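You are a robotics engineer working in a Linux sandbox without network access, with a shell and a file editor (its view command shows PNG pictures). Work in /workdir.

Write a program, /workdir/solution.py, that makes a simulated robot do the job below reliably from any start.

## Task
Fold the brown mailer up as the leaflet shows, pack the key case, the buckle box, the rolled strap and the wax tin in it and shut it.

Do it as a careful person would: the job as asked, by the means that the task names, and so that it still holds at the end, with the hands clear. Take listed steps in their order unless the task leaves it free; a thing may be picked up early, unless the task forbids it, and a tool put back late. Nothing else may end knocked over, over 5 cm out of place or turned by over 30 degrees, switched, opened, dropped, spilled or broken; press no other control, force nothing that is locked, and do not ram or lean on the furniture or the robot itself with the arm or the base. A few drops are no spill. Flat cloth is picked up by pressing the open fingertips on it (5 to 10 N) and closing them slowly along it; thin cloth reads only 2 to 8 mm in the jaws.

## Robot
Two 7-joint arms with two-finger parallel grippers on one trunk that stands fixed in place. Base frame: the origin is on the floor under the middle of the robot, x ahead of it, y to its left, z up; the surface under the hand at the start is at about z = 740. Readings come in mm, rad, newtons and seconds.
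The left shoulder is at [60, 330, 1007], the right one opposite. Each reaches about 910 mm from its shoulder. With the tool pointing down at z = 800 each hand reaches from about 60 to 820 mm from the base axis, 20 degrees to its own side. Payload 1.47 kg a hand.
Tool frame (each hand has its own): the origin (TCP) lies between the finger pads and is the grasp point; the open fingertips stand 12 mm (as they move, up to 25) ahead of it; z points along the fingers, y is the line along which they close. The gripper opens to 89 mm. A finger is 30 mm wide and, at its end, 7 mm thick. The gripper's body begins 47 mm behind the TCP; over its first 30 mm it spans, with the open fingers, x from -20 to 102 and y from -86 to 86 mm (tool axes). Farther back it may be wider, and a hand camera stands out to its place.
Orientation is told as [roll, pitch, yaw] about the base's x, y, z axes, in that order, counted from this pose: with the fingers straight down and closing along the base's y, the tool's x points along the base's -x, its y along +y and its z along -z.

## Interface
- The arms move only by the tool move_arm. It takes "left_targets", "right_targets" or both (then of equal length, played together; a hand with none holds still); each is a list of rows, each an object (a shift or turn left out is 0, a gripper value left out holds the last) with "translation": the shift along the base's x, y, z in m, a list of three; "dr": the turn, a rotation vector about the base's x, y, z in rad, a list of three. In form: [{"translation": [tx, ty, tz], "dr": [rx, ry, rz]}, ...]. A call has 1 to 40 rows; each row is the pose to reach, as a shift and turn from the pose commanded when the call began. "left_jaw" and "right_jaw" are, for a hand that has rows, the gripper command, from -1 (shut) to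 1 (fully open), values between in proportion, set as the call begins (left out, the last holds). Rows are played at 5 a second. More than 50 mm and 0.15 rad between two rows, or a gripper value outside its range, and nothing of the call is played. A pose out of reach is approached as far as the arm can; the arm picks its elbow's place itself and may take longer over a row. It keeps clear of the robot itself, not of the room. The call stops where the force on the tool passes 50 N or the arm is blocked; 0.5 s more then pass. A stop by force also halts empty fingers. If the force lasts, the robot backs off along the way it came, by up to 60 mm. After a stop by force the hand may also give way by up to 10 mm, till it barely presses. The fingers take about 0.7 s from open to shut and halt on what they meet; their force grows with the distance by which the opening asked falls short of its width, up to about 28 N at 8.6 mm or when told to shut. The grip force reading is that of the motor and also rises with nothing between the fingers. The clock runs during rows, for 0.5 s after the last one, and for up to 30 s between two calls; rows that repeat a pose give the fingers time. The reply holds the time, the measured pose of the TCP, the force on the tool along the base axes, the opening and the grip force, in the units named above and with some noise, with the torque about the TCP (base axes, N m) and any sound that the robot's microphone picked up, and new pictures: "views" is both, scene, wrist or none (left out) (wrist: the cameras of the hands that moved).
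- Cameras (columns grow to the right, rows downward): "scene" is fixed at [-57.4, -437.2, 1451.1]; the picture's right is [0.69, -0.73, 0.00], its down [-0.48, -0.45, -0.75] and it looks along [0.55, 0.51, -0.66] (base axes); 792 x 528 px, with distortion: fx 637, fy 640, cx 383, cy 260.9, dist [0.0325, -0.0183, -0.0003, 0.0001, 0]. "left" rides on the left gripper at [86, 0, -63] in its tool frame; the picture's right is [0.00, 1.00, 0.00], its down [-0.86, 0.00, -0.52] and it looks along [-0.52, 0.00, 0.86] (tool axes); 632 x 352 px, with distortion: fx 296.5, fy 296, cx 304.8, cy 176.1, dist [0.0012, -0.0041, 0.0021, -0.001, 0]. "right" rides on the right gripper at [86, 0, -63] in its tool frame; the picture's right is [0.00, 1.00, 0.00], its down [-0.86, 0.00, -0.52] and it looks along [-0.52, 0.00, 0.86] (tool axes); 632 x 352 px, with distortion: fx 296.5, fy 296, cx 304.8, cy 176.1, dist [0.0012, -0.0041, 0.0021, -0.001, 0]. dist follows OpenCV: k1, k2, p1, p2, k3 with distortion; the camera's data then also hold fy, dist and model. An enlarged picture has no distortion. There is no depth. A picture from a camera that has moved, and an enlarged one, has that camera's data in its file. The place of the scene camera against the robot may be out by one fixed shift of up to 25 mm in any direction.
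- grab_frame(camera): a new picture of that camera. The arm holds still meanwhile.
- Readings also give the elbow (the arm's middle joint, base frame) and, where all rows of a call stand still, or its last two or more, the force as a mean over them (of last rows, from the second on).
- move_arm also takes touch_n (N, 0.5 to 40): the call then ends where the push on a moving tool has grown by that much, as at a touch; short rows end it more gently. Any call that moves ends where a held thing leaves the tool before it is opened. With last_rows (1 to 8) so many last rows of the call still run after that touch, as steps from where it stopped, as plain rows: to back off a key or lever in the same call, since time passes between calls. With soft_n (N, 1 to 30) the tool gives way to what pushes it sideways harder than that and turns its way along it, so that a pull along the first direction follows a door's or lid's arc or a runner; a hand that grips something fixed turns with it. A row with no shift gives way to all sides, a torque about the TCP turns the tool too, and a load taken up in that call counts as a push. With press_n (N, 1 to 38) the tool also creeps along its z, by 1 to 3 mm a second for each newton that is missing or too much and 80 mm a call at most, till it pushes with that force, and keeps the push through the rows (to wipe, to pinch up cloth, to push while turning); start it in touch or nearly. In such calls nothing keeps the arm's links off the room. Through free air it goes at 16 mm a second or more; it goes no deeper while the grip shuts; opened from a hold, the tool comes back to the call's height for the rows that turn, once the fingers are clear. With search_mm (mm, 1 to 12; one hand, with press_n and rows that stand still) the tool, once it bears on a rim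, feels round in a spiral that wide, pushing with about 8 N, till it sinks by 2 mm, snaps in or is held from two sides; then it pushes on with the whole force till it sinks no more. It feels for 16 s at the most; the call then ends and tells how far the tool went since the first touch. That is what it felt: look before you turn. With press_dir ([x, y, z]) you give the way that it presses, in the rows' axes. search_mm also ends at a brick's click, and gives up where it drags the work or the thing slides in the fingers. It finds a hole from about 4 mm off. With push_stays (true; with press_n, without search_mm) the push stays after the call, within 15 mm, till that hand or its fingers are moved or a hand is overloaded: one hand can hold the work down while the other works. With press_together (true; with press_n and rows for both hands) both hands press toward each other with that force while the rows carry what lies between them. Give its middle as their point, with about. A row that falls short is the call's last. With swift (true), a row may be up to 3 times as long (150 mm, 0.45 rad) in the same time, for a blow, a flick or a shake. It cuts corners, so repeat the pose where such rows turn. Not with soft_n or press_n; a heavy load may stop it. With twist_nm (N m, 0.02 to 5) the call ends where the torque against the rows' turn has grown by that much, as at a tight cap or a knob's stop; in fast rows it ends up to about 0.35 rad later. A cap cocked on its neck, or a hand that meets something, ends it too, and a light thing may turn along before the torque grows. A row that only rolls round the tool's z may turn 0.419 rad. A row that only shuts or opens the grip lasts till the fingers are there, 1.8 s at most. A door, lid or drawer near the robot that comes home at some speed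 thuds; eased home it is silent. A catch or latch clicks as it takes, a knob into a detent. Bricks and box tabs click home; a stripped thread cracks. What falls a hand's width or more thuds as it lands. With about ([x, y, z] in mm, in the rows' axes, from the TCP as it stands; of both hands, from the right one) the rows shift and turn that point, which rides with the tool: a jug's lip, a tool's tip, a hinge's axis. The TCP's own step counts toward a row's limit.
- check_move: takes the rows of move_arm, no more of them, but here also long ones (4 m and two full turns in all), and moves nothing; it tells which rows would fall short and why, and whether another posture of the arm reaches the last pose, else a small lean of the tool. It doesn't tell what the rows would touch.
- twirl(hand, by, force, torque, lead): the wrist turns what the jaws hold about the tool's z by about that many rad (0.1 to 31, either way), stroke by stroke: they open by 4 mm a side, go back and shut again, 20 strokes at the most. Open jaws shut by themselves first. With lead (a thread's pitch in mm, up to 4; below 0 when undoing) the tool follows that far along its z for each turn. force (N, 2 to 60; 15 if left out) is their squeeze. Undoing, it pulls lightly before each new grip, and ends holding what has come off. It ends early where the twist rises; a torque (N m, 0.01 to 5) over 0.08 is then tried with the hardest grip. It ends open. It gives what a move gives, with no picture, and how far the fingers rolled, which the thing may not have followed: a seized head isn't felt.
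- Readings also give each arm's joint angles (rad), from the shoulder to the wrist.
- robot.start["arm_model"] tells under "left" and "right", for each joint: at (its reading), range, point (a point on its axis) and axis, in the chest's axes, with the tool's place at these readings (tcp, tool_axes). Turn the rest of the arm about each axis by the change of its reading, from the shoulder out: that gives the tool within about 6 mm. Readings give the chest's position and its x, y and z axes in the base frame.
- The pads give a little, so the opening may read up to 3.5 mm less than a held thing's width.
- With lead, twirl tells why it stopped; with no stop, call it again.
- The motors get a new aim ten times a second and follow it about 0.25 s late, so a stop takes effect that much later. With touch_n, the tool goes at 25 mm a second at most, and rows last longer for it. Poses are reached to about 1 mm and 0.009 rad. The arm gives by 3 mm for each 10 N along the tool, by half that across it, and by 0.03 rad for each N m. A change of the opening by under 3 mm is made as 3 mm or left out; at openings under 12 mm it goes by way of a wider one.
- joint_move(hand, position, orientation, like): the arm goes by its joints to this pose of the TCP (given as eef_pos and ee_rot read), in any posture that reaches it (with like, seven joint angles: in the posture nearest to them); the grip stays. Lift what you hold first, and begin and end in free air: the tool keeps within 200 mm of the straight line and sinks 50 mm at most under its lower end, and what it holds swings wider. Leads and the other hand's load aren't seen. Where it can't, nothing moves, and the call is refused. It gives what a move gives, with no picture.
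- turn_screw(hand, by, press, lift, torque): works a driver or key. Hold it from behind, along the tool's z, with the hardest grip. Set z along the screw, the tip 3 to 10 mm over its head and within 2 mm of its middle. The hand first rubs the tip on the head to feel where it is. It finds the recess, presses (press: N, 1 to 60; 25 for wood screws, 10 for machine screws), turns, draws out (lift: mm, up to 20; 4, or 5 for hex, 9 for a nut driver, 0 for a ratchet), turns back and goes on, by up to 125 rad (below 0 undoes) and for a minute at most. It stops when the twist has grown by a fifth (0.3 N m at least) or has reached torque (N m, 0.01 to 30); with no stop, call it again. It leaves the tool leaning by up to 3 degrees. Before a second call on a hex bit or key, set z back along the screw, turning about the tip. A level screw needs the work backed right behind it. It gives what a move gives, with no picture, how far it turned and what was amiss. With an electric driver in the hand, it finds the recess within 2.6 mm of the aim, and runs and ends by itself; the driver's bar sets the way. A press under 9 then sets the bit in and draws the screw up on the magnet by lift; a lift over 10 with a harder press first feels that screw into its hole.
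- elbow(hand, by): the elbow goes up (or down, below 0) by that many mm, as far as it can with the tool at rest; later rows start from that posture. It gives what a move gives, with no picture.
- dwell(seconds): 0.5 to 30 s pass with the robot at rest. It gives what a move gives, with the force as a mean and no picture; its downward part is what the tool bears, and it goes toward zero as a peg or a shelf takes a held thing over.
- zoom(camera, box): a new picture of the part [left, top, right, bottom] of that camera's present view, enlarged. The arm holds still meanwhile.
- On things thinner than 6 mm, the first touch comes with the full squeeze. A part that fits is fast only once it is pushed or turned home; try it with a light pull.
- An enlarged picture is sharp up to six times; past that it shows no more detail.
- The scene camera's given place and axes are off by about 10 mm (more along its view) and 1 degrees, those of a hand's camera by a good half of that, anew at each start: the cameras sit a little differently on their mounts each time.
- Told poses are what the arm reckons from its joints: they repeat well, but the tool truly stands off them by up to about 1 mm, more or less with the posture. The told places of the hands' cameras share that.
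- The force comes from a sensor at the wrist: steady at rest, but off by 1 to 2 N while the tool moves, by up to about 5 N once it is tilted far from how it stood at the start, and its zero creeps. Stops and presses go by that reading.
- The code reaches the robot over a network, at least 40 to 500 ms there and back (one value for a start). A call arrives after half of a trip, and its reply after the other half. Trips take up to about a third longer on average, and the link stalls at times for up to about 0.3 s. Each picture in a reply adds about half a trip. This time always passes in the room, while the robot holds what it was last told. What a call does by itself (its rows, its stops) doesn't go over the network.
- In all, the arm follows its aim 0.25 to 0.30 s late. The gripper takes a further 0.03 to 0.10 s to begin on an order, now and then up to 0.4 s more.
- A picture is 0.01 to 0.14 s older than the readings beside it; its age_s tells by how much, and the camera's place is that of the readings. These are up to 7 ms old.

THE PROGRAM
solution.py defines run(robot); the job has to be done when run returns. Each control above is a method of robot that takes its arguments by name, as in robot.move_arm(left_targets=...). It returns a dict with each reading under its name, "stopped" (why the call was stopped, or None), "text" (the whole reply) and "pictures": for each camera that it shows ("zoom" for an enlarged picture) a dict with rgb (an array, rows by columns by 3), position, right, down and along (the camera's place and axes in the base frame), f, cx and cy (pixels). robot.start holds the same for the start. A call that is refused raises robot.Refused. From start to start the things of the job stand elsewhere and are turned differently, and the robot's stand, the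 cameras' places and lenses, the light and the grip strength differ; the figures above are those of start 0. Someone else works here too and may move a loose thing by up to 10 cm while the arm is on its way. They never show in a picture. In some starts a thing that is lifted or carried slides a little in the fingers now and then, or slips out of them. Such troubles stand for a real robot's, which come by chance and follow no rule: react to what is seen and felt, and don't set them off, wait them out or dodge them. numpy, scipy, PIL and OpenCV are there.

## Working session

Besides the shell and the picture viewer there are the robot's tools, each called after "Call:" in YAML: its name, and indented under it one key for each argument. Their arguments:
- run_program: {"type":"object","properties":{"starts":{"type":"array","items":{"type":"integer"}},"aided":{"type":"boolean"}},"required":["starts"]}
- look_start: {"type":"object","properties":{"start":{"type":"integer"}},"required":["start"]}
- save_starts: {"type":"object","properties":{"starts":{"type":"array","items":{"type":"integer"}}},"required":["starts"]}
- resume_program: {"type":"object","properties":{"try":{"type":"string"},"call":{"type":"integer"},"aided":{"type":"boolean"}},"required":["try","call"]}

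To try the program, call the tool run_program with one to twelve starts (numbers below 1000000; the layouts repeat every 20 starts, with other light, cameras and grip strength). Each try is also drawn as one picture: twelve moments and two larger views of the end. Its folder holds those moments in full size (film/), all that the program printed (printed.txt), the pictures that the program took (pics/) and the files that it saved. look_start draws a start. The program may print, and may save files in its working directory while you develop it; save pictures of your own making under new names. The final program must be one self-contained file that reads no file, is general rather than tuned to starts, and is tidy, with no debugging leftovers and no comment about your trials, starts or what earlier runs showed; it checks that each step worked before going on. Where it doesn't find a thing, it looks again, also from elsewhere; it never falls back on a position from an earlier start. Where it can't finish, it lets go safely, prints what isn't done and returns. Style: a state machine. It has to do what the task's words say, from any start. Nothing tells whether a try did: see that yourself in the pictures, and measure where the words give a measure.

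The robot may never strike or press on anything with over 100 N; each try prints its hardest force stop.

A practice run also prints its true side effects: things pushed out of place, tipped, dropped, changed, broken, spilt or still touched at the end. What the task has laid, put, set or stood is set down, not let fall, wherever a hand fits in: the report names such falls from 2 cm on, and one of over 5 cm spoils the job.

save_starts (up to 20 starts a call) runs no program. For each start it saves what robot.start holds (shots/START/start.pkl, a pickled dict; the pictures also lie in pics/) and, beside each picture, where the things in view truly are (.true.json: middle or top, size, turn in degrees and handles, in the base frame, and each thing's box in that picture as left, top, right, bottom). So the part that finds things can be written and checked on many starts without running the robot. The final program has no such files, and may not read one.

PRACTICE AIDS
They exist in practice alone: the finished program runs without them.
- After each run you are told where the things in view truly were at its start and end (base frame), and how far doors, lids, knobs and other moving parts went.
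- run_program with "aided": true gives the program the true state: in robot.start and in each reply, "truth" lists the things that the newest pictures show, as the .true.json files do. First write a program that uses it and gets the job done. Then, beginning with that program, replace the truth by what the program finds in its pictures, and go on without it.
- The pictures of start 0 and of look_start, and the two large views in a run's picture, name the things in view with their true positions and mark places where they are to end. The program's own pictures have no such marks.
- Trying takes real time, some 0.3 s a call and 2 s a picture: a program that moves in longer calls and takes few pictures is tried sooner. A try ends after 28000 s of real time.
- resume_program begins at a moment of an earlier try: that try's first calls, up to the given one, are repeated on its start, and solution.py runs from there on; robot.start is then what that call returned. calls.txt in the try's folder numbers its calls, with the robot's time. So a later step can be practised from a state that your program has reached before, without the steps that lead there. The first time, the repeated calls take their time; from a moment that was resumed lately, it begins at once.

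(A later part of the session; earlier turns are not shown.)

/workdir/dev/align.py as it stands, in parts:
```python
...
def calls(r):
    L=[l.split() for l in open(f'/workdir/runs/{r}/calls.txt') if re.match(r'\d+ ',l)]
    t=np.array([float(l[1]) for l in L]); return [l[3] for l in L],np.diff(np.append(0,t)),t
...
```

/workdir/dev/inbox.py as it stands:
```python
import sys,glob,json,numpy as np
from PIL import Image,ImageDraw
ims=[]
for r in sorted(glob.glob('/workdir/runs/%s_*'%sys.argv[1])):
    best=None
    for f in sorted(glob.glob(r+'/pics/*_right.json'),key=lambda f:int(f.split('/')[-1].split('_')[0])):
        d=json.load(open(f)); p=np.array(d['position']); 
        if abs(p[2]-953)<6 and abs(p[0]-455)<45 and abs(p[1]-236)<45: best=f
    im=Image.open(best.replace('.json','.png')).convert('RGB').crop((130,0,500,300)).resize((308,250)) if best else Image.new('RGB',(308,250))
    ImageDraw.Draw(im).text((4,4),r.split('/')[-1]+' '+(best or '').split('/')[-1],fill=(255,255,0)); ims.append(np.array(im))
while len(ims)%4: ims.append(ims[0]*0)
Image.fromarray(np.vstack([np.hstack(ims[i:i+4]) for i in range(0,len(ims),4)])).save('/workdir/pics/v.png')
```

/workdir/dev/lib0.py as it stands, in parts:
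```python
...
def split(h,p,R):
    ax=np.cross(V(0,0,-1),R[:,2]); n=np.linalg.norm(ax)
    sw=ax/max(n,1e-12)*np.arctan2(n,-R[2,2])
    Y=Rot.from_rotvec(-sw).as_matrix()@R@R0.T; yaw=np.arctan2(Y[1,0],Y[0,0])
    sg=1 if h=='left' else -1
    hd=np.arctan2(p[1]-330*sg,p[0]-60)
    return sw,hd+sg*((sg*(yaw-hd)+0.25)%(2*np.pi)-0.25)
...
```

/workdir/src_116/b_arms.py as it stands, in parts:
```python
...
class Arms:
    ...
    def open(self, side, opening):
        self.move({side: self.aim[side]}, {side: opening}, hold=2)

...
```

```bash
cd /workdir; python3 dev/inbox.py 116; cat > dev/segs.py <<'E'
import sys
def segs(run):
    L=[l.split() for l in open(f'/workdir/runs/{run}/calls.txt')]; out=[]; cur=[]; t0=0
    for n,t,_,k,*r in L:
        d=float(t)-t0; t0=float(t)
        if k in('move_arm','dwell'): cur.append((int(n),k[0],d))
        else:
            if len(cur)>1: out.append(cur)
            cur=[]
    return out
for run in sys.argv[1:]:
    print(run)
    for s in segs(run): print(' ',s[0][0],len(s),' '.join(('d' if k=='d' else '')+'%.1f'%d for _,k,d in s))
E
python3 dev/segs.py 116_start48212 116_start777709
```

```text
116_start48212
  35 8 2.2 1.5 2.4 2.6 1.5 7.0 1.6 2.3
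  54 28 2.2 1.3 2.0 1.3 1.8 2.1 2.5 1.6 1.9 2.1 2.0 2.3 2.6 d3.6 3.2 1.5 8.8 1.4 3.1 5.0 1.3 1.7 1.4 7.4 d5.6 3.6 1.7 2.3
  93 29 2.2 1.4 1.7 1.4 1.7 2.1 2.8 1.5 2.0 2.1 2.0 2.3 2.6 2.9 d3.7 2.2 1.5 1.8 1.3 1.7 1.2 7.8 2.7 1.9 8.8 d8.7 4.4 2.9 2.8
  132 7 1.9 1.9 1.9 3.0 1.5 1.3 3.3
  150 15 2.3 1.3 2.0 1.3 1.5 8.6 d4.7 4.1 1.9 1.5 8.0 d4.7 3.4 1.3 2.7
  176 15 2.2 1.3 1.5 1.2 1.3 8.8 d4.7 3.3 1.7 1.6 8.0 d4.7 3.3 1.2 3.5
  202 22 2.3 2.3 1.9 2.0 1.7 2.2 2.3 1.7 1.5 1.6 1.9 2.2 1.9 2.3 2.6 2.3 d3.7 2.2 1.5 1.5 1.3 3.2
  235 23 2.4 2.4 1.9 1.7 1.8 2.1 2.4 1.5 1.6 1.5 1.5 2.0 2.1 2.0 2.3 2.6 2.3 d3.7 2.1 2.4 1.5 1.1 4.0
  269 38 2.2 1.3 1.9 1.4 5.3 1.2 4.5 1.6 1.3 1.3 1.4 1.9 2.2 1.9 1.4 2.1 3.8 2.7 2.4 2.0 3.9 3.2 1.3 1.9 1.2 3.2 2.8 3.3 1.3 1.9 1.1 1.4 1.5 1.1 d2.7 1.8 2.1 2.1
  318 27 2.4 1.3 1.6 1.1 5.4 1.1 4.6 1.5 1.4 1.3 1.3 2.8 1.8 2.6 3.9 3.0 3.1 1.3 2.0 1.1 1.4 1.7 1.2 d2.6 1.8 2.1 3.0
  355 7 1.7 1.8 1.9 3.0 1.5 1.2 2.5
  373 8 2.7 1.4 1.5 1.3 6.3 2.9 1.7 2.2
  391 5 1.4 2.2 2.0 1.9 3.9
  400 9 2.2 1.7 1.8 2.1 4.7 2.2 3.1 1.7 2.4
  424 5 1.3 2.2 2.1 2.0 3.9
  433 9 2.1 2.8 1.7 2.2 4.1 2.2 3.1 1.7 2.6
  448 5 1.4 2.1 1.7 2.0 3.9
  457 5 2.1 2.7 1.7 2.2 2.5
  468 5 1.3 2.2 1.9 1.9 4.0
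  477 6 2.1 3.1 2.2 1.7 2.2 4.1
  496 22 1.6 1.6 1.1 1.9 5.2 2.0 1.3 1.8 1.9 1.4 1.7 4.2 1.5 1.6 3.5 4.9 2.2 1.5 3.6 5.4 3.3 1.4
  522 10 2.5 2.2 2.7 2.0 1.7 7.8 d3.7 3.3 2.0 2.3
  535 19 3.2 3.4 3.0 3.1 2.2 2.8 1.9 4.0 1.9 3.1 2.3 1.4 6.1 2.2 1.1 1.4 0.9 d5.7 2.3
116_start777709
  36 8 1.9 1.4 2.2 2.2 1.4 6.9 1.4 2.8
  55 28 2.2 1.2 1.8 1.3 1.6 2.0 2.4 1.4 1.8 2.1 1.8 2.2 2.5 d3.5 3.0 1.5 8.6 1.2 3.0 4.9 1.2 1.8 1.2 7.3 d5.5 3.5 1.6 2.0
  94 28 2.1 1.2 1.6 1.0 1.6 2.1 2.6 1.8 2.0 1.8 2.2 2.5 2.8 d3.5 2.1 1.4 1.6 1.3 1.6 1.2 7.7 2.5 1.9 8.7 d8.5 4.3 2.0 2.6
  132 7 2.0 1.8 1.8 2.8 1.4 1.2 3.2
  150 15 2.2 1.2 1.8 1.2 1.3 8.4 d4.6 3.3 1.6 1.5 7.8 d4.6 3.2 1.0 3.5
  176 15 2.9 1.4 1.4 1.0 1.3 8.4 d4.6 3.3 1.7 1.4 8.6 d4.6 3.2 1.0 3.5
  202 23 2.1 2.2 1.8 1.9 1.6 2.0 2.3 1.4 1.4 1.4 1.4 1.8 2.0 1.9 2.2 2.4 2.2 d3.6 2.0 2.2 1.4 1.2 3.0
  236 23 1.8 2.2 1.9 1.6 1.6 2.0 2.2 1.4 1.4 1.4 1.4 1.8 2.1 1.8 2.2 2.4 2.3 d3.5 2.0 1.5 1.4 1.2 3.9
  270 41 2.1 1.2 1.8 1.3 5.3 1.1 4.4 1.4 1.2 1.6 1.4 1.5 1.4 1.8 2.0 1.9 1.2 2.0 3.6 1.7 2.6 1.7 2.7 3.8 3.0 1.2 1.8 1.2 2.8 2.7 3.2 1.2 1.8 1.0 1.2 1.5 1.0 d2.5 1.6 2.2 2.9
  322 27 2.1 1.2 1.4 1.0 5.2 1.2 4.5 1.4 1.7 1.2 1.2 2.7 2.6 3.8 2.8 2.6 3.2 1.3 1.8 1.0 1.2 1.6 1.2 d2.6 1.8 2.0 2.2
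  360 8 1.3 1.3 1.4 1.2 5.8 2.8 1.6 2.2
  378 7 1.8 1.7 1.8 2.8 1.4 1.2 2.4
  395 5 1.3 2.0 1.6 1.8 6.2
  404 9 2.0 2.2 1.6 2.0 4.6 2.0 3.1 1.6 2.2
  419 5 1.2 2.1 1.8 1.8 6.2
  428 9 1.9 2.7 1.6 2.1 4.0 2.0 3.0 1.8 2.4
  443 5 1.1 2.1 1.8 1.8 3.8
  452 5 1.9 2.7 1.6 2.0 2.4
  463 5 1.2 2.0 1.8 1.8 3.8
  472 6 1.9 2.9 2.2 1.6 2.0 4.0
  491 22 1.7 1.4 1.0 1.9 5.0 1.9 1.2 1.8 1.4 1.2 1.6 4.0 1.4 1.5 3.4 4.8 2.1 1.4 3.4 5.3 3.2 1.2
  517 10 2.3 2.0 2.7 1.8 1.6 7.6 d3.6 3.2 1.8 2.2
  530 19 3.2 3.2 2.9 3.1 2.0 2.6 1.8 3.8 1.8 2.8 2.2 1.3 6.0 2.0 1.0 1.3 0.8 d5.5 2.2
```

View /workdir/pics/v.png

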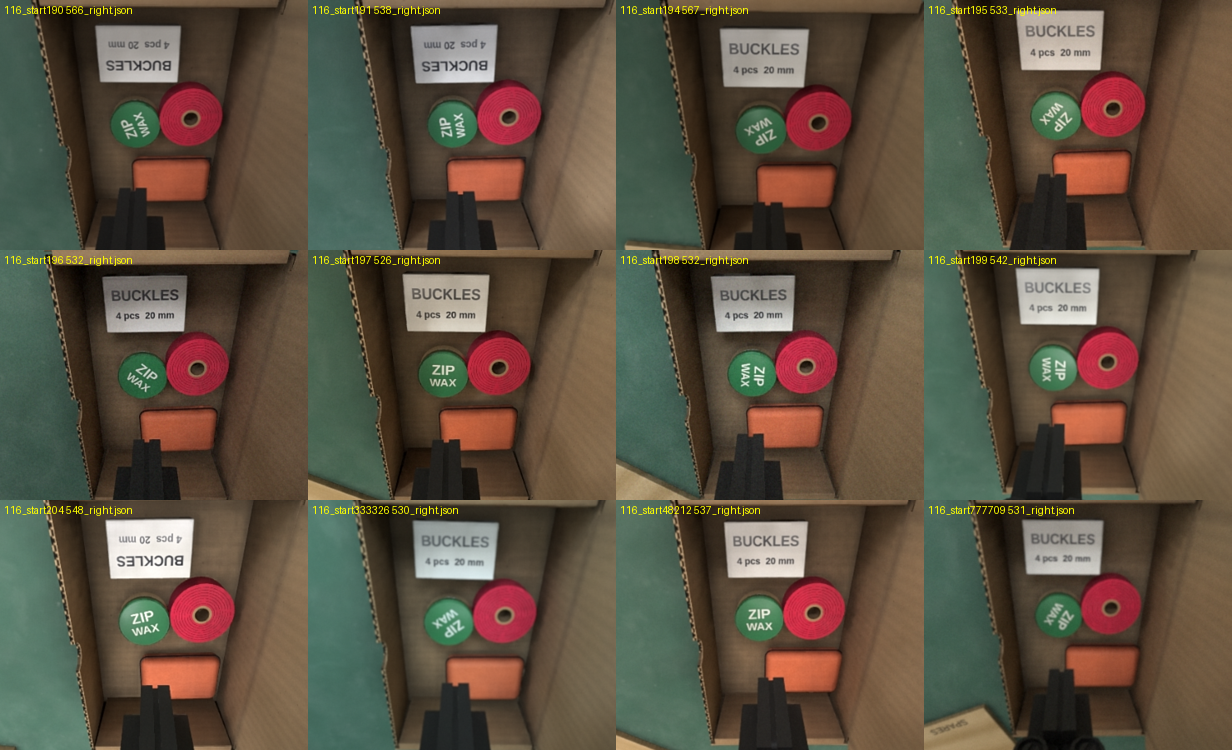

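```bash
cd /workdir && cmp solution.py cand_116.py && echo same && wc -l solution.py && awk 'length>120' solution.py | wc -l && grep -n -i -E "open\(|pickle|truth|imwrite|savez|\.save\(|start [0-9]|trial|debug" solution.py | head -20; ls; python3 -m pyflakes solution.py 2>&1 | head
```

```text
same
1697 solution.py
0
334:    def open(self, side, opening):
1156:                arms.open(side, arms.opening(side) + 12)
1213:        arms.open(RIGHT, 24)
1344:        arms.open(-side, 24)
1424:        self.arms.open(RIGHT, 89)
1601:            arms.open(side, 12)
cand_091.py
cand_103.py
cand_104.py
cand_116.py
dev
fake
final_079.py
old
pics
runs
shots
solution.py
src
src_079
src_091
src_103
src_104
src_116
src_bak_1740
start0
python3.13: No module named pyflakes
```

```bash
cd /workdir && sed -n 1,560p solution.py
```

```text
"""Folds the brown mailer, packs the four goods in it and shuts it.

A model of the mailer's panels is fitted to the outlines that the hands' cameras see, and all moves are laid out in
its frame. Creases are bent past their final angle, as the card springs back. `Job` holds the state machine.
"""
import re
from collections import Counter, defaultdict, namedtuple
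from functools import cached_property, lru_cache, partial

import cv2
import numpy as np
from scipy.spatial.transform import Rotation

# ---------------------------------------------------------------- geometry
# Lengths are in mm and angles in degrees unless a name says otherwise.

X, Y, Z = np.eye(3)
LEFT, RIGHT = 1, -1
HAND = {LEFT: "left", RIGHT: "right"}
TOOL_DOWN = np.diag([-1.0, 1.0, -1.0])
TABLE = 740.0
SHOULDER = np.array([60.0, -330.0])  # the right one, from above


def vec(*values):
    return np.array(values, float)


def unit(v):
    return np.asarray(v, float) / np.linalg.norm(v)


def cos(degrees):
    return np.cos(np.radians(degrees))


def sin(degrees):
    return np.sin(np.radians(degrees))


def turn(axis, degrees):
    return cv2.Rodrigues(unit(axis) * np.radians(degrees))[0]


def lean(towards, degrees):
    """The vertical, leaned over towards a level direction."""
    return Z * cos(degrees) + unit(towards) * sin(degrees)


def sweep(first, last, step):
    """Evenly spaced values after `first`, up to and including `last`."""
    return np.linspace(first, last, max(1, int(np.ceil(abs(last - first) / step))) + 1)[1:]


class Pose:
    """A rigid transform."""

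    def __init__(self, p=(0, 0, 0), R=np.eye(3)):
        self.p, self.R = np.array(p, float), R

    def __matmul__(self, other):
        return Pose(self.p + self.R @ other.p, self.R @ other.R)

    def __call__(self, points):
        return np.asarray(points, float) @ self.R.T + self.p

    def __add__(self, shift):
        return Pose(self.p + shift, self.R)

    def __sub__(self, shift):
        return Pose(self.p - shift, self.R)

    def inverse(self):
        return Pose(-self.R.T @ self.p, self.R.T)

    def towards(self, other, part):
        R = Rotation.from_rotvec(part * Rotation.from_matrix(other.R @ self.R.T).as_rotvec()).as_matrix()
        return Pose(self.p + part * (other.p - self.p), R @ self.R)

    @property
    def yaw(self):
        return np.degrees(np.arctan2(self.R[1, 0], self.R[0, 0]))


def level_pose(x, y, z, yaw):
    return Pose((x, y, z), turn(Z, yaw))


def tip_reach(opening):
    """How far the fingertips stand ahead of the TCP."""
    return np.interp(opening, [0, 20, 30, 45, 60, 70, 80, 89], [24.6, 25.4, 25.1, 23.7, 21.2, 18.9, 15.8, 12.2])


def finger_corners(opening):
    """The corners of either finger, in the tool's frame."""
    return [[(x, way * (opening / 2 + y), z) for x in (-17, 17) for y in (-1, 14) for z in (tip_reach(opening), -30)]
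            for way in (1, -1)]


def fingers(point, back, camera, opening=0, finger=None):
    """The tool pose with the fingertips at `point`, the wrist towards `back` and the camera towards `camera`.

    `point` is midway between the tips or, where `finger` gives a direction, the inner edge of the tip on that side.
    """
    z = -unit(back)
    x = unit(camera - (camera @ z) * z)
    y = np.cross(z, x)
    across = 0 if finger is None else np.sign(finger @ y) * opening / 2
    return Pose(point - y * across - z * tip_reach(opening), np.column_stack([x, y, z]))


def viewing(target, back, camera, distance):
    """The tool pose whose camera looks at `target` from `distance` towards `back`, on the hand's side `camera`."""
    eye = fingers(target, back, camera).R
    R = eye @ turn(Y, 31.2)
    return Pose(target - eye[:, 2] * distance - R @ vec(86, 0, -63), R)


# ---------------------------------------------------------------- the mailer
# Its frame lies on the table under the middle of its floor, X towards the lid and Y to the left.

CARD = 3.0


def both_sides(half):
    return half + [(x, -y) for x, y in reversed(half)]


def blank_panels():
    """name: (parent, outward direction, distance of the crease from the middle, outline in the flat blank)"""
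    panels = {
        "floor": (None, None, 0, both_sides([(-64, 103), (64, 103)])),
        "front": ("floor", -X, 64, both_sides([(-64, 99.7), (-126.3, 99.7), (-126.3, 11), (-119, 7.8), (-115.5, 1)])),
        "back": ("floor", X, 64, both_sides([(64, 99.7), (127, 99.7)])),
        "lid": ("back", X, 127, both_sides([(127, 92), (252, 92)])),
        "tuck": ("lid", X, 252, both_sides([(252, 87), (286, 87), (294.5, 85.3), (301.5, 80.5), (306.3, 73.5),
                                            (308, 65)])),
    }
    ear = [(66.5, 100), (66.5, 156), (70, 159.5), (108.7, 159.4), (122.4, 134.2), (124.5, 100)]
    wing = [(128.5, 92), (131, 100), (135.3, 109.2), (142.6, 118.4), (152.7, 127.4), (165.6, 136.2), (182, 145.5),
            (225.4, 145.5), (244.5, 92)]
    inner = [(61, 173), (58, 233.5), (46, 233.5), (44.5, 236), (22.5, 236), (21, 233.5)]
    for side, name in HAND.items():
        def flap(parent, crease, outline, way=1):
            return parent, side * Y, crease, [(x * way, y * side) for x, y in outline]
        panels[name + " front ear"] = flap("front", 100, ear, -1)
        panels[name + " back ear"] = flap("back", 100, ear)
        panels[name + " wing"] = flap("lid", 92, wing)
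        panels[name + " outer"] = flap("floor", 103, [(-65, 103), (-65, 166), (65, 166), (65, 103)])
        panels[name + " top"] = flap(name + " outer", 166, [(-61, 166), (-61, 173), (61, 173), (61, 166)])
        panels[name + " inner"] = flap(name + " top", 173, inner + [(-x, y) for x, y in reversed(inner)])
    return panels


PANELS = blank_panels()


def folded(name, angles):
    """Where a panel's points go, from their place in the flat blank, with the creases at these angles."""
    parent, outward, crease, _ = PANELS[name]
    if parent is None:
        return Pose()
    R = turn(vec(outward[1], -outward[0], 0), angles.get(name, 0.0))
    pivot = outward * crease + Z * CARD / 2
    return folded(parent, angles) @ Pose(pivot - R @ pivot, R)


# ---------------------------------------------------------------- the goods
# radius: of the corners; rims: (height, inset) of the rims of the coloured part; spot: where it is lowered into the box
# (x, y, yaw); end: where it is then slid to, clear of the tuck and where the open hand would not fit (x, y);
# grip: the fingertips' height.

BOARD = TABLE + 9
Good = namedtuple("Good", "length width radius rims spot end grip colour")
GOODS = {
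    "key case": Good(75, 50, 8, ((3, 1.5), (12, 0), (19, 4)), (15, -26, 0), (15, -58), 4,
                     lambda v: ((v.red > 16) | (v.warmth > 60)) & (v.red < 34) & (v.yellow > 3) & (v.yellow < 20)),
    "buckle box": Good(60, 40, 2, ((4, 0), (20, 0)), (-15, 30, 0), (-15, 63), 4,
                       lambda v: (abs(v.red) < 3) & (abs(v.yellow - 1.5) < 4) & (v.light > 0.8)),
    "rolled strap": Good(52, 52, 26, ((1, 0), (20, 0)), (28, 14, -20), (28, 14), 4,
                         lambda v: (v.red > 25) & (v.yellow < 2)),
    "wax tin": Good(44, 44, 22, ((11, 1), (18, 1)), (-24, 5, 0), (-15, 5), 8,
                    lambda v: (v.yellow > 2) & ((v.yellow - v.red > 23) & (v.red < -12) | (v.red * v.light < -16)
                                                | (v.red < -4) & (v.light > 1.65))),
}


def rims(good):
    """Points round the coloured part of a thing, in its own frame."""
    ring = np.array([(cos(a), sin(a), 0) for a in np.arange(7.5, 360, 15)])
    centres = np.sign(ring) * (vec(good.length, good.width, 0) / 2 - good.radius)
    return np.vstack([centres + ring * (good.radius - inset) + Z * height for height, inset in good.rims])


def footprint(good):
    """Closely spaced points round a thing's foot."""
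    ring = rims(good._replace(rims=((0, 0),)))
    return np.vstack(np.linspace(ring, np.roll(ring, 1, axis=0), 8))

# ---------------------------------------------------------------- the arms


class Trouble(Exception):
    """A step did not work."""


class ArmModel:
    """One arm's kinematics, used to ask for a posture with the elbow upright."""

    def __init__(self, start, side):
        model = start["arm_model"][HAND[side]]
        chest = Pose(start["chest position"], np.array(start["chest axes"], float).T)
        self.at, self.range = np.array(model["at"]), np.array(model["range"])
        self.range[3, 0] = 0.3  # never quite stretched
        self.points, self.axes = chest(model["point"]), np.array(model["axis"]) @ chest.R.T
        self.axes /= np.linalg.norm(self.axes, axis=1)[:, None]
        self.tool = chest @ Pose(model["tcp"], Rotation.from_matrix(np.array(model["tool_axes"]).T).as_matrix())

    def forward(self, joints):
        """The tool's pose and its Jacobian (lengths in units of 300 mm)."""
        moved, points, axes = Pose(), [], []
        turns = Rotation.from_rotvec(self.axes * (joints - self.at)[:, None]).as_matrix()
        for point, axis, R in zip(self.points, self.axes, turns):
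            points.append(moved(point))
            axes.append(moved.R @ axis)
            moved = moved @ Pose(point - R @ point, R)
        tool = moved @ self.tool
        return tool, np.hstack([np.cross(axes, tool.p - np.array(points)) / 300, axes]).T

    @staticmethod
    def strain(joints):
        """How far each joint is from where it leaves the arm most freedom."""
        return joints * vec(0, 0, 0.7, 0, 0.3, 0, 0) + 2 * np.eye(7)[6] * (joints[6] - np.clip(joints[6], -2.2, 2.2))

    def solve(self, goal, joints, relax=0):
        """The joints that reach `goal`, after `relax` steps of easing the posture, and by how much they miss it."""
        for count in range(relax + 8):
            tool, J = self.forward(joints)
            error = np.append((goal.p - tool.p) / 300, Rotation.from_matrix(goal.R @ tool.R.T).as_rotvec())
            inverse = J.T @ np.linalg.inv(J @ J.T + 1e-4 * np.eye(6))
            change = inverse @ error - (count < relax) * 0.6 * (np.eye(7) - inverse @ J) @ self.strain(joints)
            joints = np.clip(joints + change * min(1, 0.4 / (np.abs(change).max() + 1e-9)),
                             self.range[:, 0] + 0.05, self.range[:, 1] - 0.05)
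        return joints, 300 * np.linalg.norm(error)

    def posture(self, pose, then):
        """Joints for `pose` from which a straight move to `then` ends in an easy posture."""
        found = [self.solve(then, vec(0.6, 0.1, 0, 1.6, 0, 1.3, roll), 50) for roll in (-2.5, 0, 2.5)]
        joints = min(found, key=lambda f: f[1] + np.abs(self.strain(f[0])).sum())[0]
        for part in sweep(0, 1, 0.125):
            joints = self.solve(then.towards(pose, part), joints)[0]
        return joints


class Arms:
    """Moves the hands. Poses and forces are told in `frame`, which follows the mailer."""

    ROWS = 40
    MOST_LAG = 24  # an arm that yields much more than this counts as blocked
    JOINT_GIVE = vec(0.9, 0.85, 1.45, 1.3, 0.5, 1.5, 4) / 1000  # rad per N m

    def __init__(self, robot):
        self.robot = robot
        self.last = robot.start
        self.frame = Pose()
        self.clicks = 0
        self.rise = dict.fromkeys(HAND, 0.0)  # how much higher each tool stands than it is told to
        self.aim = {side: self.pose(side) for side in HAND}
        self.model = {side: ArmModel(robot.start, side) for side in HAND}

    def note(self, reply):
        self.last = reply
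        self.clicks += str(reply.get("heard")).count("click")

    def reframe(self, frame):
        self.aim = {side: frame.inverse() @ self.frame @ pose for side, pose in self.aim.items()}
        self.frame = frame

    def read(self, side, name):
        return self.last[f"{HAND[side]}_{name}"]

    def base_pose(self, side):
        R = Rotation.from_euler("xyz", self.read(side, "ee_rot")).as_matrix()
        return Pose(self.read(side, "eef_pos"), R @ TOOL_DOWN) + Z * self.rise[side]

    def pose(self, side):
        return self.frame.inverse() @ self.base_pose(side)

    def force(self, side):
        return np.array(self.last.get(f"{HAND[side]}_mean force", self.read(side, "force"))) @ self.frame.R

    def opening(self, side):
        return self.read(side, "gripper_width")

    def settle(self, side):
        """Takes the measured pose for the commanded one; right where the hand bears no load."""
        self.aim[side] = self.pose(side)

    def bearing(self, side, pose, force):
        """The pose to command so that the yielding arm stands at `pose` with its fingertips exerting `force`."""
        along = pose.R[:, 2]
        J = self.model[side].forward(np.array(self.read(side, "joint angles")))[1]
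        J = np.vstack([0.3 * self.frame.R.T @ J[:3], self.frame.R.T @ J[3:]])
        give = J @ (self.JOINT_GIVE * (J.T @ np.append(force, np.cross(0.024 * along, force))))
        shift = 1000 * give[:3] + 0.14 * force + 0.16 * along * (along @ force)
        return Pose(pose.p + shift, Rotation.from_rotvec(give[3:]).as_matrix() @ pose.R)

    def gauge(self, side, pose):
        """Lowers the fingertips until they touch, as they should at `pose`, and takes the tool's height from that."""
        self.move({side: pose - Z * 6}, step=1, touch_n=4)
        if self.last["stopped"]:
            self.rise[side] += pose.p[2] - self.pose(side).p[2]
            self.settle(side)
        else:
            self.move({side: pose + Z * 2})

    def press(self, side, pose, force):
        """Sets the fingertips down at `pose` from just above it and makes them exert `force`."""
        self.move({side: [pose + Z * 12, pose + Z * 3]}, hold=1)
        force = force * min(1, self.MOST_LAG / (np.linalg.norm(self.bearing(side, pose, force).p - pose.p) + 1e-9))
        free = self.force(side)
        self.move({side: self.bearing(side, pose, 0.8 * force)}, step=5, hold=1)
        self.move({side: self.bearing(side, self.aim[side], force + self.force(side) - free)}, step=5, hold=1)
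        if (free - self.force(side)) @ force < 0.4 * force @ force:
            raise Trouble(f"the {HAND[side]} hand found nothing to press on")

    def grip(self, sides, thinnest, thickest):
        """Shuts the fingers and checks what is between them."""
        self.move({side: self.aim[side] for side in sides}, dict.fromkeys(sides, 0), hold=3)
        for side in sides:
            if not thinnest < self.opening(side) < thickest:
                raise Trouble(f"the {HAND[side]} hand holds {self.opening(side):.1f} mm")

    def open(self, side, opening):
        self.move({side: self.aim[side]}, {side: opening}, hold=2)

    def dwell(self, seconds):
        self.note(self.robot.dwell(seconds=seconds))

    def swing_to(self, side, pose, then):
        """Goes to a pose in free air by the joints, in a posture fit for working at `then`."""
        pose, then = self.frame @ pose - Z * self.rise[side], self.frame @ then
        self.note(self.robot.joint_move(
            hand=HAND[side], position=pose.p.tolist(), like=self.model[side].posture(pose, then).tolist(),
            orientation=Rotation.from_matrix(pose.R @ TOOL_DOWN).as_euler("xyz").tolist()))
        self.settle(side)

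    def move(self, ways, jaws=None, step=40.0, hold=0, carrying=False, **options):
        """Plays `ways` (side: a pose, or a list of poses) with rows of at most `step` mm and `hold` rows at rest."""
        ways = {side: way if isinstance(way, list) else [way] for side, way in ways.items()}
        rows = {side: [] for side in ways}
        at = {side: self.aim[side] for side in ways}
        legs = max(map(len, ways.values()))
        for leg in range(legs):
            goal = {side: way[min(leg, len(way) - 1)] for side, way in ways.items()}
            need = [max(np.linalg.norm(goal[side].p - at[side].p) / step,
                        Rotation.from_matrix(goal[side].R @ at[side].R.T).magnitude() / 0.14) for side in ways]
            count = max(1, int(np.ceil(max(need) - 1e-6)))
            pause = int(count > 1 and step > 20 and leg + 1 < legs)  # lets the lagging arm reach a corner
            for side in ways:
                rows[side] += [at[side].towards(goal[side], (row + 1) / count) for row in range(count)]
                rows[side] += [goal[side]] * pause
            at = goal
        for side in ways:
            rows[side] += [at[side]] * hold
        first, count = 0, len(rows[side])
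        while first < count:
            aims = dict(self.aim)
            self.play({side: way[first:first + self.ROWS] for side, way in rows.items()}, jaws or {}, options)
            stopped = self.last["stopped"]
            if stopped and "held thing left" in stopped and not carrying:
                # Card that brushed both fingers was taken for a load: take up the rows and the pushes again.
                first += int(re.search(r"row (\d+)", stopped).group(1)) - 1
                for side in HAND:
                    way = rows.get(side, [aims[side]] * count)
                    rows[side] = [self.aim[side].towards(way[first], part / 4) for part in (1, 2, 3)] + way[first:]
                first, count = 0, len(rows[side])
            elif stopped:
                break
            else:
                first += self.ROWS

    def play(self, rows, jaws, options):
        call = dict(options)
        for side, way in rows.items():
            start = self.aim[side]
            call[HAND[side] + "_targets"] = [
                {"translation": (self.frame.R @ (pose.p - start.p) / 1000).tolist(),
                 "dr": (self.frame.R @ Rotation.from_matrix(pose.R @ start.R.T).as_rotvec()).tolist()} for pose in way]
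            if side in jaws:
                call[HAND[side] + "_jaw"] = float(np.clip(jaws[side] / 44.5 - 1, -1, 1))
        self.note(self.robot.move_arm(**call))
        for side, way in rows.items():
            self.aim[side] = way[-1]
            short = f"{HAND[side]} hand out of reach" in self.last["text"]
            if short and np.linalg.norm(self.pose(side).p - way[-1].p) > 2:
                self.settle(side)
        if self.last["stopped"]:
            for side in HAND:
                self.settle(side)


# ---------------------------------------------------------------- seeing

HUES = (-0.315, -0.155), (0.16, -0.27)  # of the green table and the brown card: logarithms of red and blue over green


def white_balance(pictures):
    """The gains for red, green and blue that give the table and the card their own hues in one camera's pictures."""
    rgb = np.vstack([cv2.blur(picture["rgb"] + 1.0, (3, 3)).reshape(-1, 3) for picture in pictures])
    rgb = rgb[(rgb.sum(1) > 90) & (rgb.max(1) < 250)]
    hues, casts = np.log(rgb[:, ::2] / rgb[:, 1:2]), np.linspace(-0.6, 0.6, 121)
    table, card = (cv2.GaussianBlur(np.histogram2d(*(hues - hue).T, casts)[0], (0, 0), 2) for hue in HUES)
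    red, blue = casts[np.array(np.unravel_index(np.argmax(table ** 2 * (card + 1)), table.shape))]
    gains = np.exp(-vec(red, 0, blue))
    return gains / gains.mean()


class View:
    """A picture, its camera and the colour of each pixel as hue shares that hardly change with the light."""

    def __init__(self, name, picture, mount, gains):
        self.name, self.mount = name, mount
        axes = np.column_stack([picture["right"], picture["down"], picture["along"]])
        self.told = Pose(picture["position"], Rotation.from_matrix(axes).as_matrix())
        self.correct(mount)
        self.focus = vec(picture["f"], picture.get("fy", picture["f"]))
        self.middle, self.dist = vec(picture["cx"], picture["cy"]), picture.get("dist", np.zeros(5))
        rgb = cv2.GaussianBlur(np.float32(picture["rgb"] * gains), (0, 0), 0.7)
        red, green, blue = np.moveaxis(rgb, 2, 0)
        total, self.warmth = red + green + blue + 1, red - green
        self.red, self.yellow, self.light = 100 * self.warmth / total, 100 * (green - blue) / total, total / 260
        self.lit = total > 75
        table = self.lit & (abs(self.red + 10.5) < 6) & (abs(self.yellow - 6) < 7)
        if table.mean() > 0.05:  # the light's colour differs a little from place to place
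            self.red -= np.median(self.red[table]) + 10.5
            self.yellow -= np.median(self.yellow[table]) - 6
            self.light /= np.median(self.light[table])
        card = self.lit & (self.red > 2.5) & (self.red < 15) & (self.yellow > 4.5) & (self.yellow < 15)
        table = self.lit & (abs(self.red + 10.5) < 5.5) & (abs(self.yellow - 6) < 5.5)
        self.kind = card.astype(np.float32) - table  # 1 card, -1 table, 0 anything else

    def correct(self, error):
        """Corrects the camera's told place by a shift and a turn in its own axes."""
        self.camera = self.told @ Pose(error[:3], cv2.Rodrigues(np.radians(error[3:]))[0])

    def project(self, points):
        seen = self.camera.inverse()(points)
        flat = np.clip(seen[..., :2] / np.maximum(seen[..., 2:], 5), -6, 6)
        r2 = np.minimum((flat ** 2).sum(-1, keepdims=True), 2)
        k1, k2, p1, p2, k3 = self.dist
        skew = 2 * flat * (flat @ vec(p2, p1))[..., None] + r2 * vec(p2, p1)
        return (flat * (1 + r2 * (k1 + r2 * (k2 + r2 * k3))) + skew) * self.focus + self.middle

    def outline(self, points):
        return cv2.convexHull(self.project(points).astype(np.float32))[:, 0]

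    def cover(self, outlines):
        """The pixels that polygons cover."""
        mask = np.zeros(self.kind.shape, np.uint8)
        for outline in outlines:
            cv2.fillPoly(mask, [np.round(outline * 8).astype(np.int32)], 1, shift=3)
        return mask


def sample(image, pixels):
    pixels = pixels.astype(np.float32)
    return cv2.remap(image, pixels[..., 0], pixels[..., 1], cv2.INTER_LINEAR, borderValue=0)


def climb(score, start, steps, halvings):
    """The values near `start` with the highest score, by steps along each of them in turn."""
    best, top, steps = np.array(start, float), score(np.array(start, float)), np.diag(steps).astype(float)
    for _ in range(halvings + 1):
        gained = True
        while gained:
            gained = False
            for step in (*steps, *-steps):
                while step.any() and (value := score(best + step)) > top:
                    best, top, gained = best + step, value, True
        steps /= 2
    return best, top


class TableMap:
    """A grid over the table, 4 mm to a cell."""

    CELL = 4.0
    CORNER = vec(60, -560)
    SHAPE = (240, 320)

    @classmethod
    def points(cls, height):
        cells = np.moveaxis(np.indices(cls.SHAPE), 0, -1)
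        return np.dstack([cells * cls.CELL + cls.CORNER, np.full(cls.SHAPE, height)])

    @classmethod
    def cells(cls, points):
        """The (column, row) of each point."""
        return ((points[..., :2] - cls.CORNER) / cls.CELL)[..., ::-1]

    @classmethod
    def kinds(cls, views):
        """What each view shows at each cell."""
        return np.array([sample(view.kind, view.project(cls.points(TABLE))) for view in views])

    @classmethod
    def hull(cls, region):
        if not region.any():
            raise Trouble("the table is not to be seen")
        outline = cv2.convexHull(np.argwhere(region)[:, ::-1].astype(np.int32))
        return cv2.fillConvexPoly(np.zeros(cls.SHAPE, np.uint8), outline, 1)

    @classmethod
    def table(cls, views):
        """The cells between those that the views show as table."""
        return cls.hull(cv2.blur(cls.kinds(views).sum(0), (9, 9)) < -0.8)

    @classmethod
    def peak(cls, values):
        return vec(*np.unravel_index(values.argmax(), values.shape)) * cls.CELL + cls.CORNER


def rim_samples(outline, spacing=7):
    """Points along a panel's outline, and the outward direction at each."""
    corners = np.array([(x, y, 0) for x, y in outline], float)
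    ends = np.roll(corners, -1, axis=0)
    way = np.sign(np.cross(corners, ends)[:, 2].sum())
    points, normals = [], []
    for a, b in zip(corners, ends):
        count = int(np.linalg.norm(b - a) / spacing)
        points += [a + (b - a) * (k + 0.5) / count for k in range(count)]
        normals += [way * np.cross(unit(b - a), Z)] * count
    return np.array(points), np.array(normals)


RIMS = {name: rim_samples(panel[3]) for name, panel in PANELS.items()}
FACES = {name: np.array([[(x, y, z) for x, y in panel[3]] for z in (0, CARD)]) for name, panel in PANELS.items()}


class Mailer:
    """Where the mailer is (x, y, yaw) and how far its creases are folded."""

    def __init__(self, place, angles):
        self.place, self.angles = np.array(place, float), dict(angles)
        self.frame = level_pose(*self.place[:2], TABLE, self.place[2])

    def changed(self, angles):
        return Mailer(self.place, {**self.angles, **angles})

    def moved(self, place):
        return Mailer(place, self.angles)

    def loose(self):
        """The creases that stand free, and by how many degrees each may be off."""
        play = {name: 4 for name, angle in self.angles.items() if abs(angle) > 3}
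        if "back" in play or "lid" in play:
            play.update(dict.fromkeys(("back", "lid", "tuck", "left wing", "right wing"), 4))
        for name in HAND.values():
            if self.angles[name + " inner"] > 85:
```

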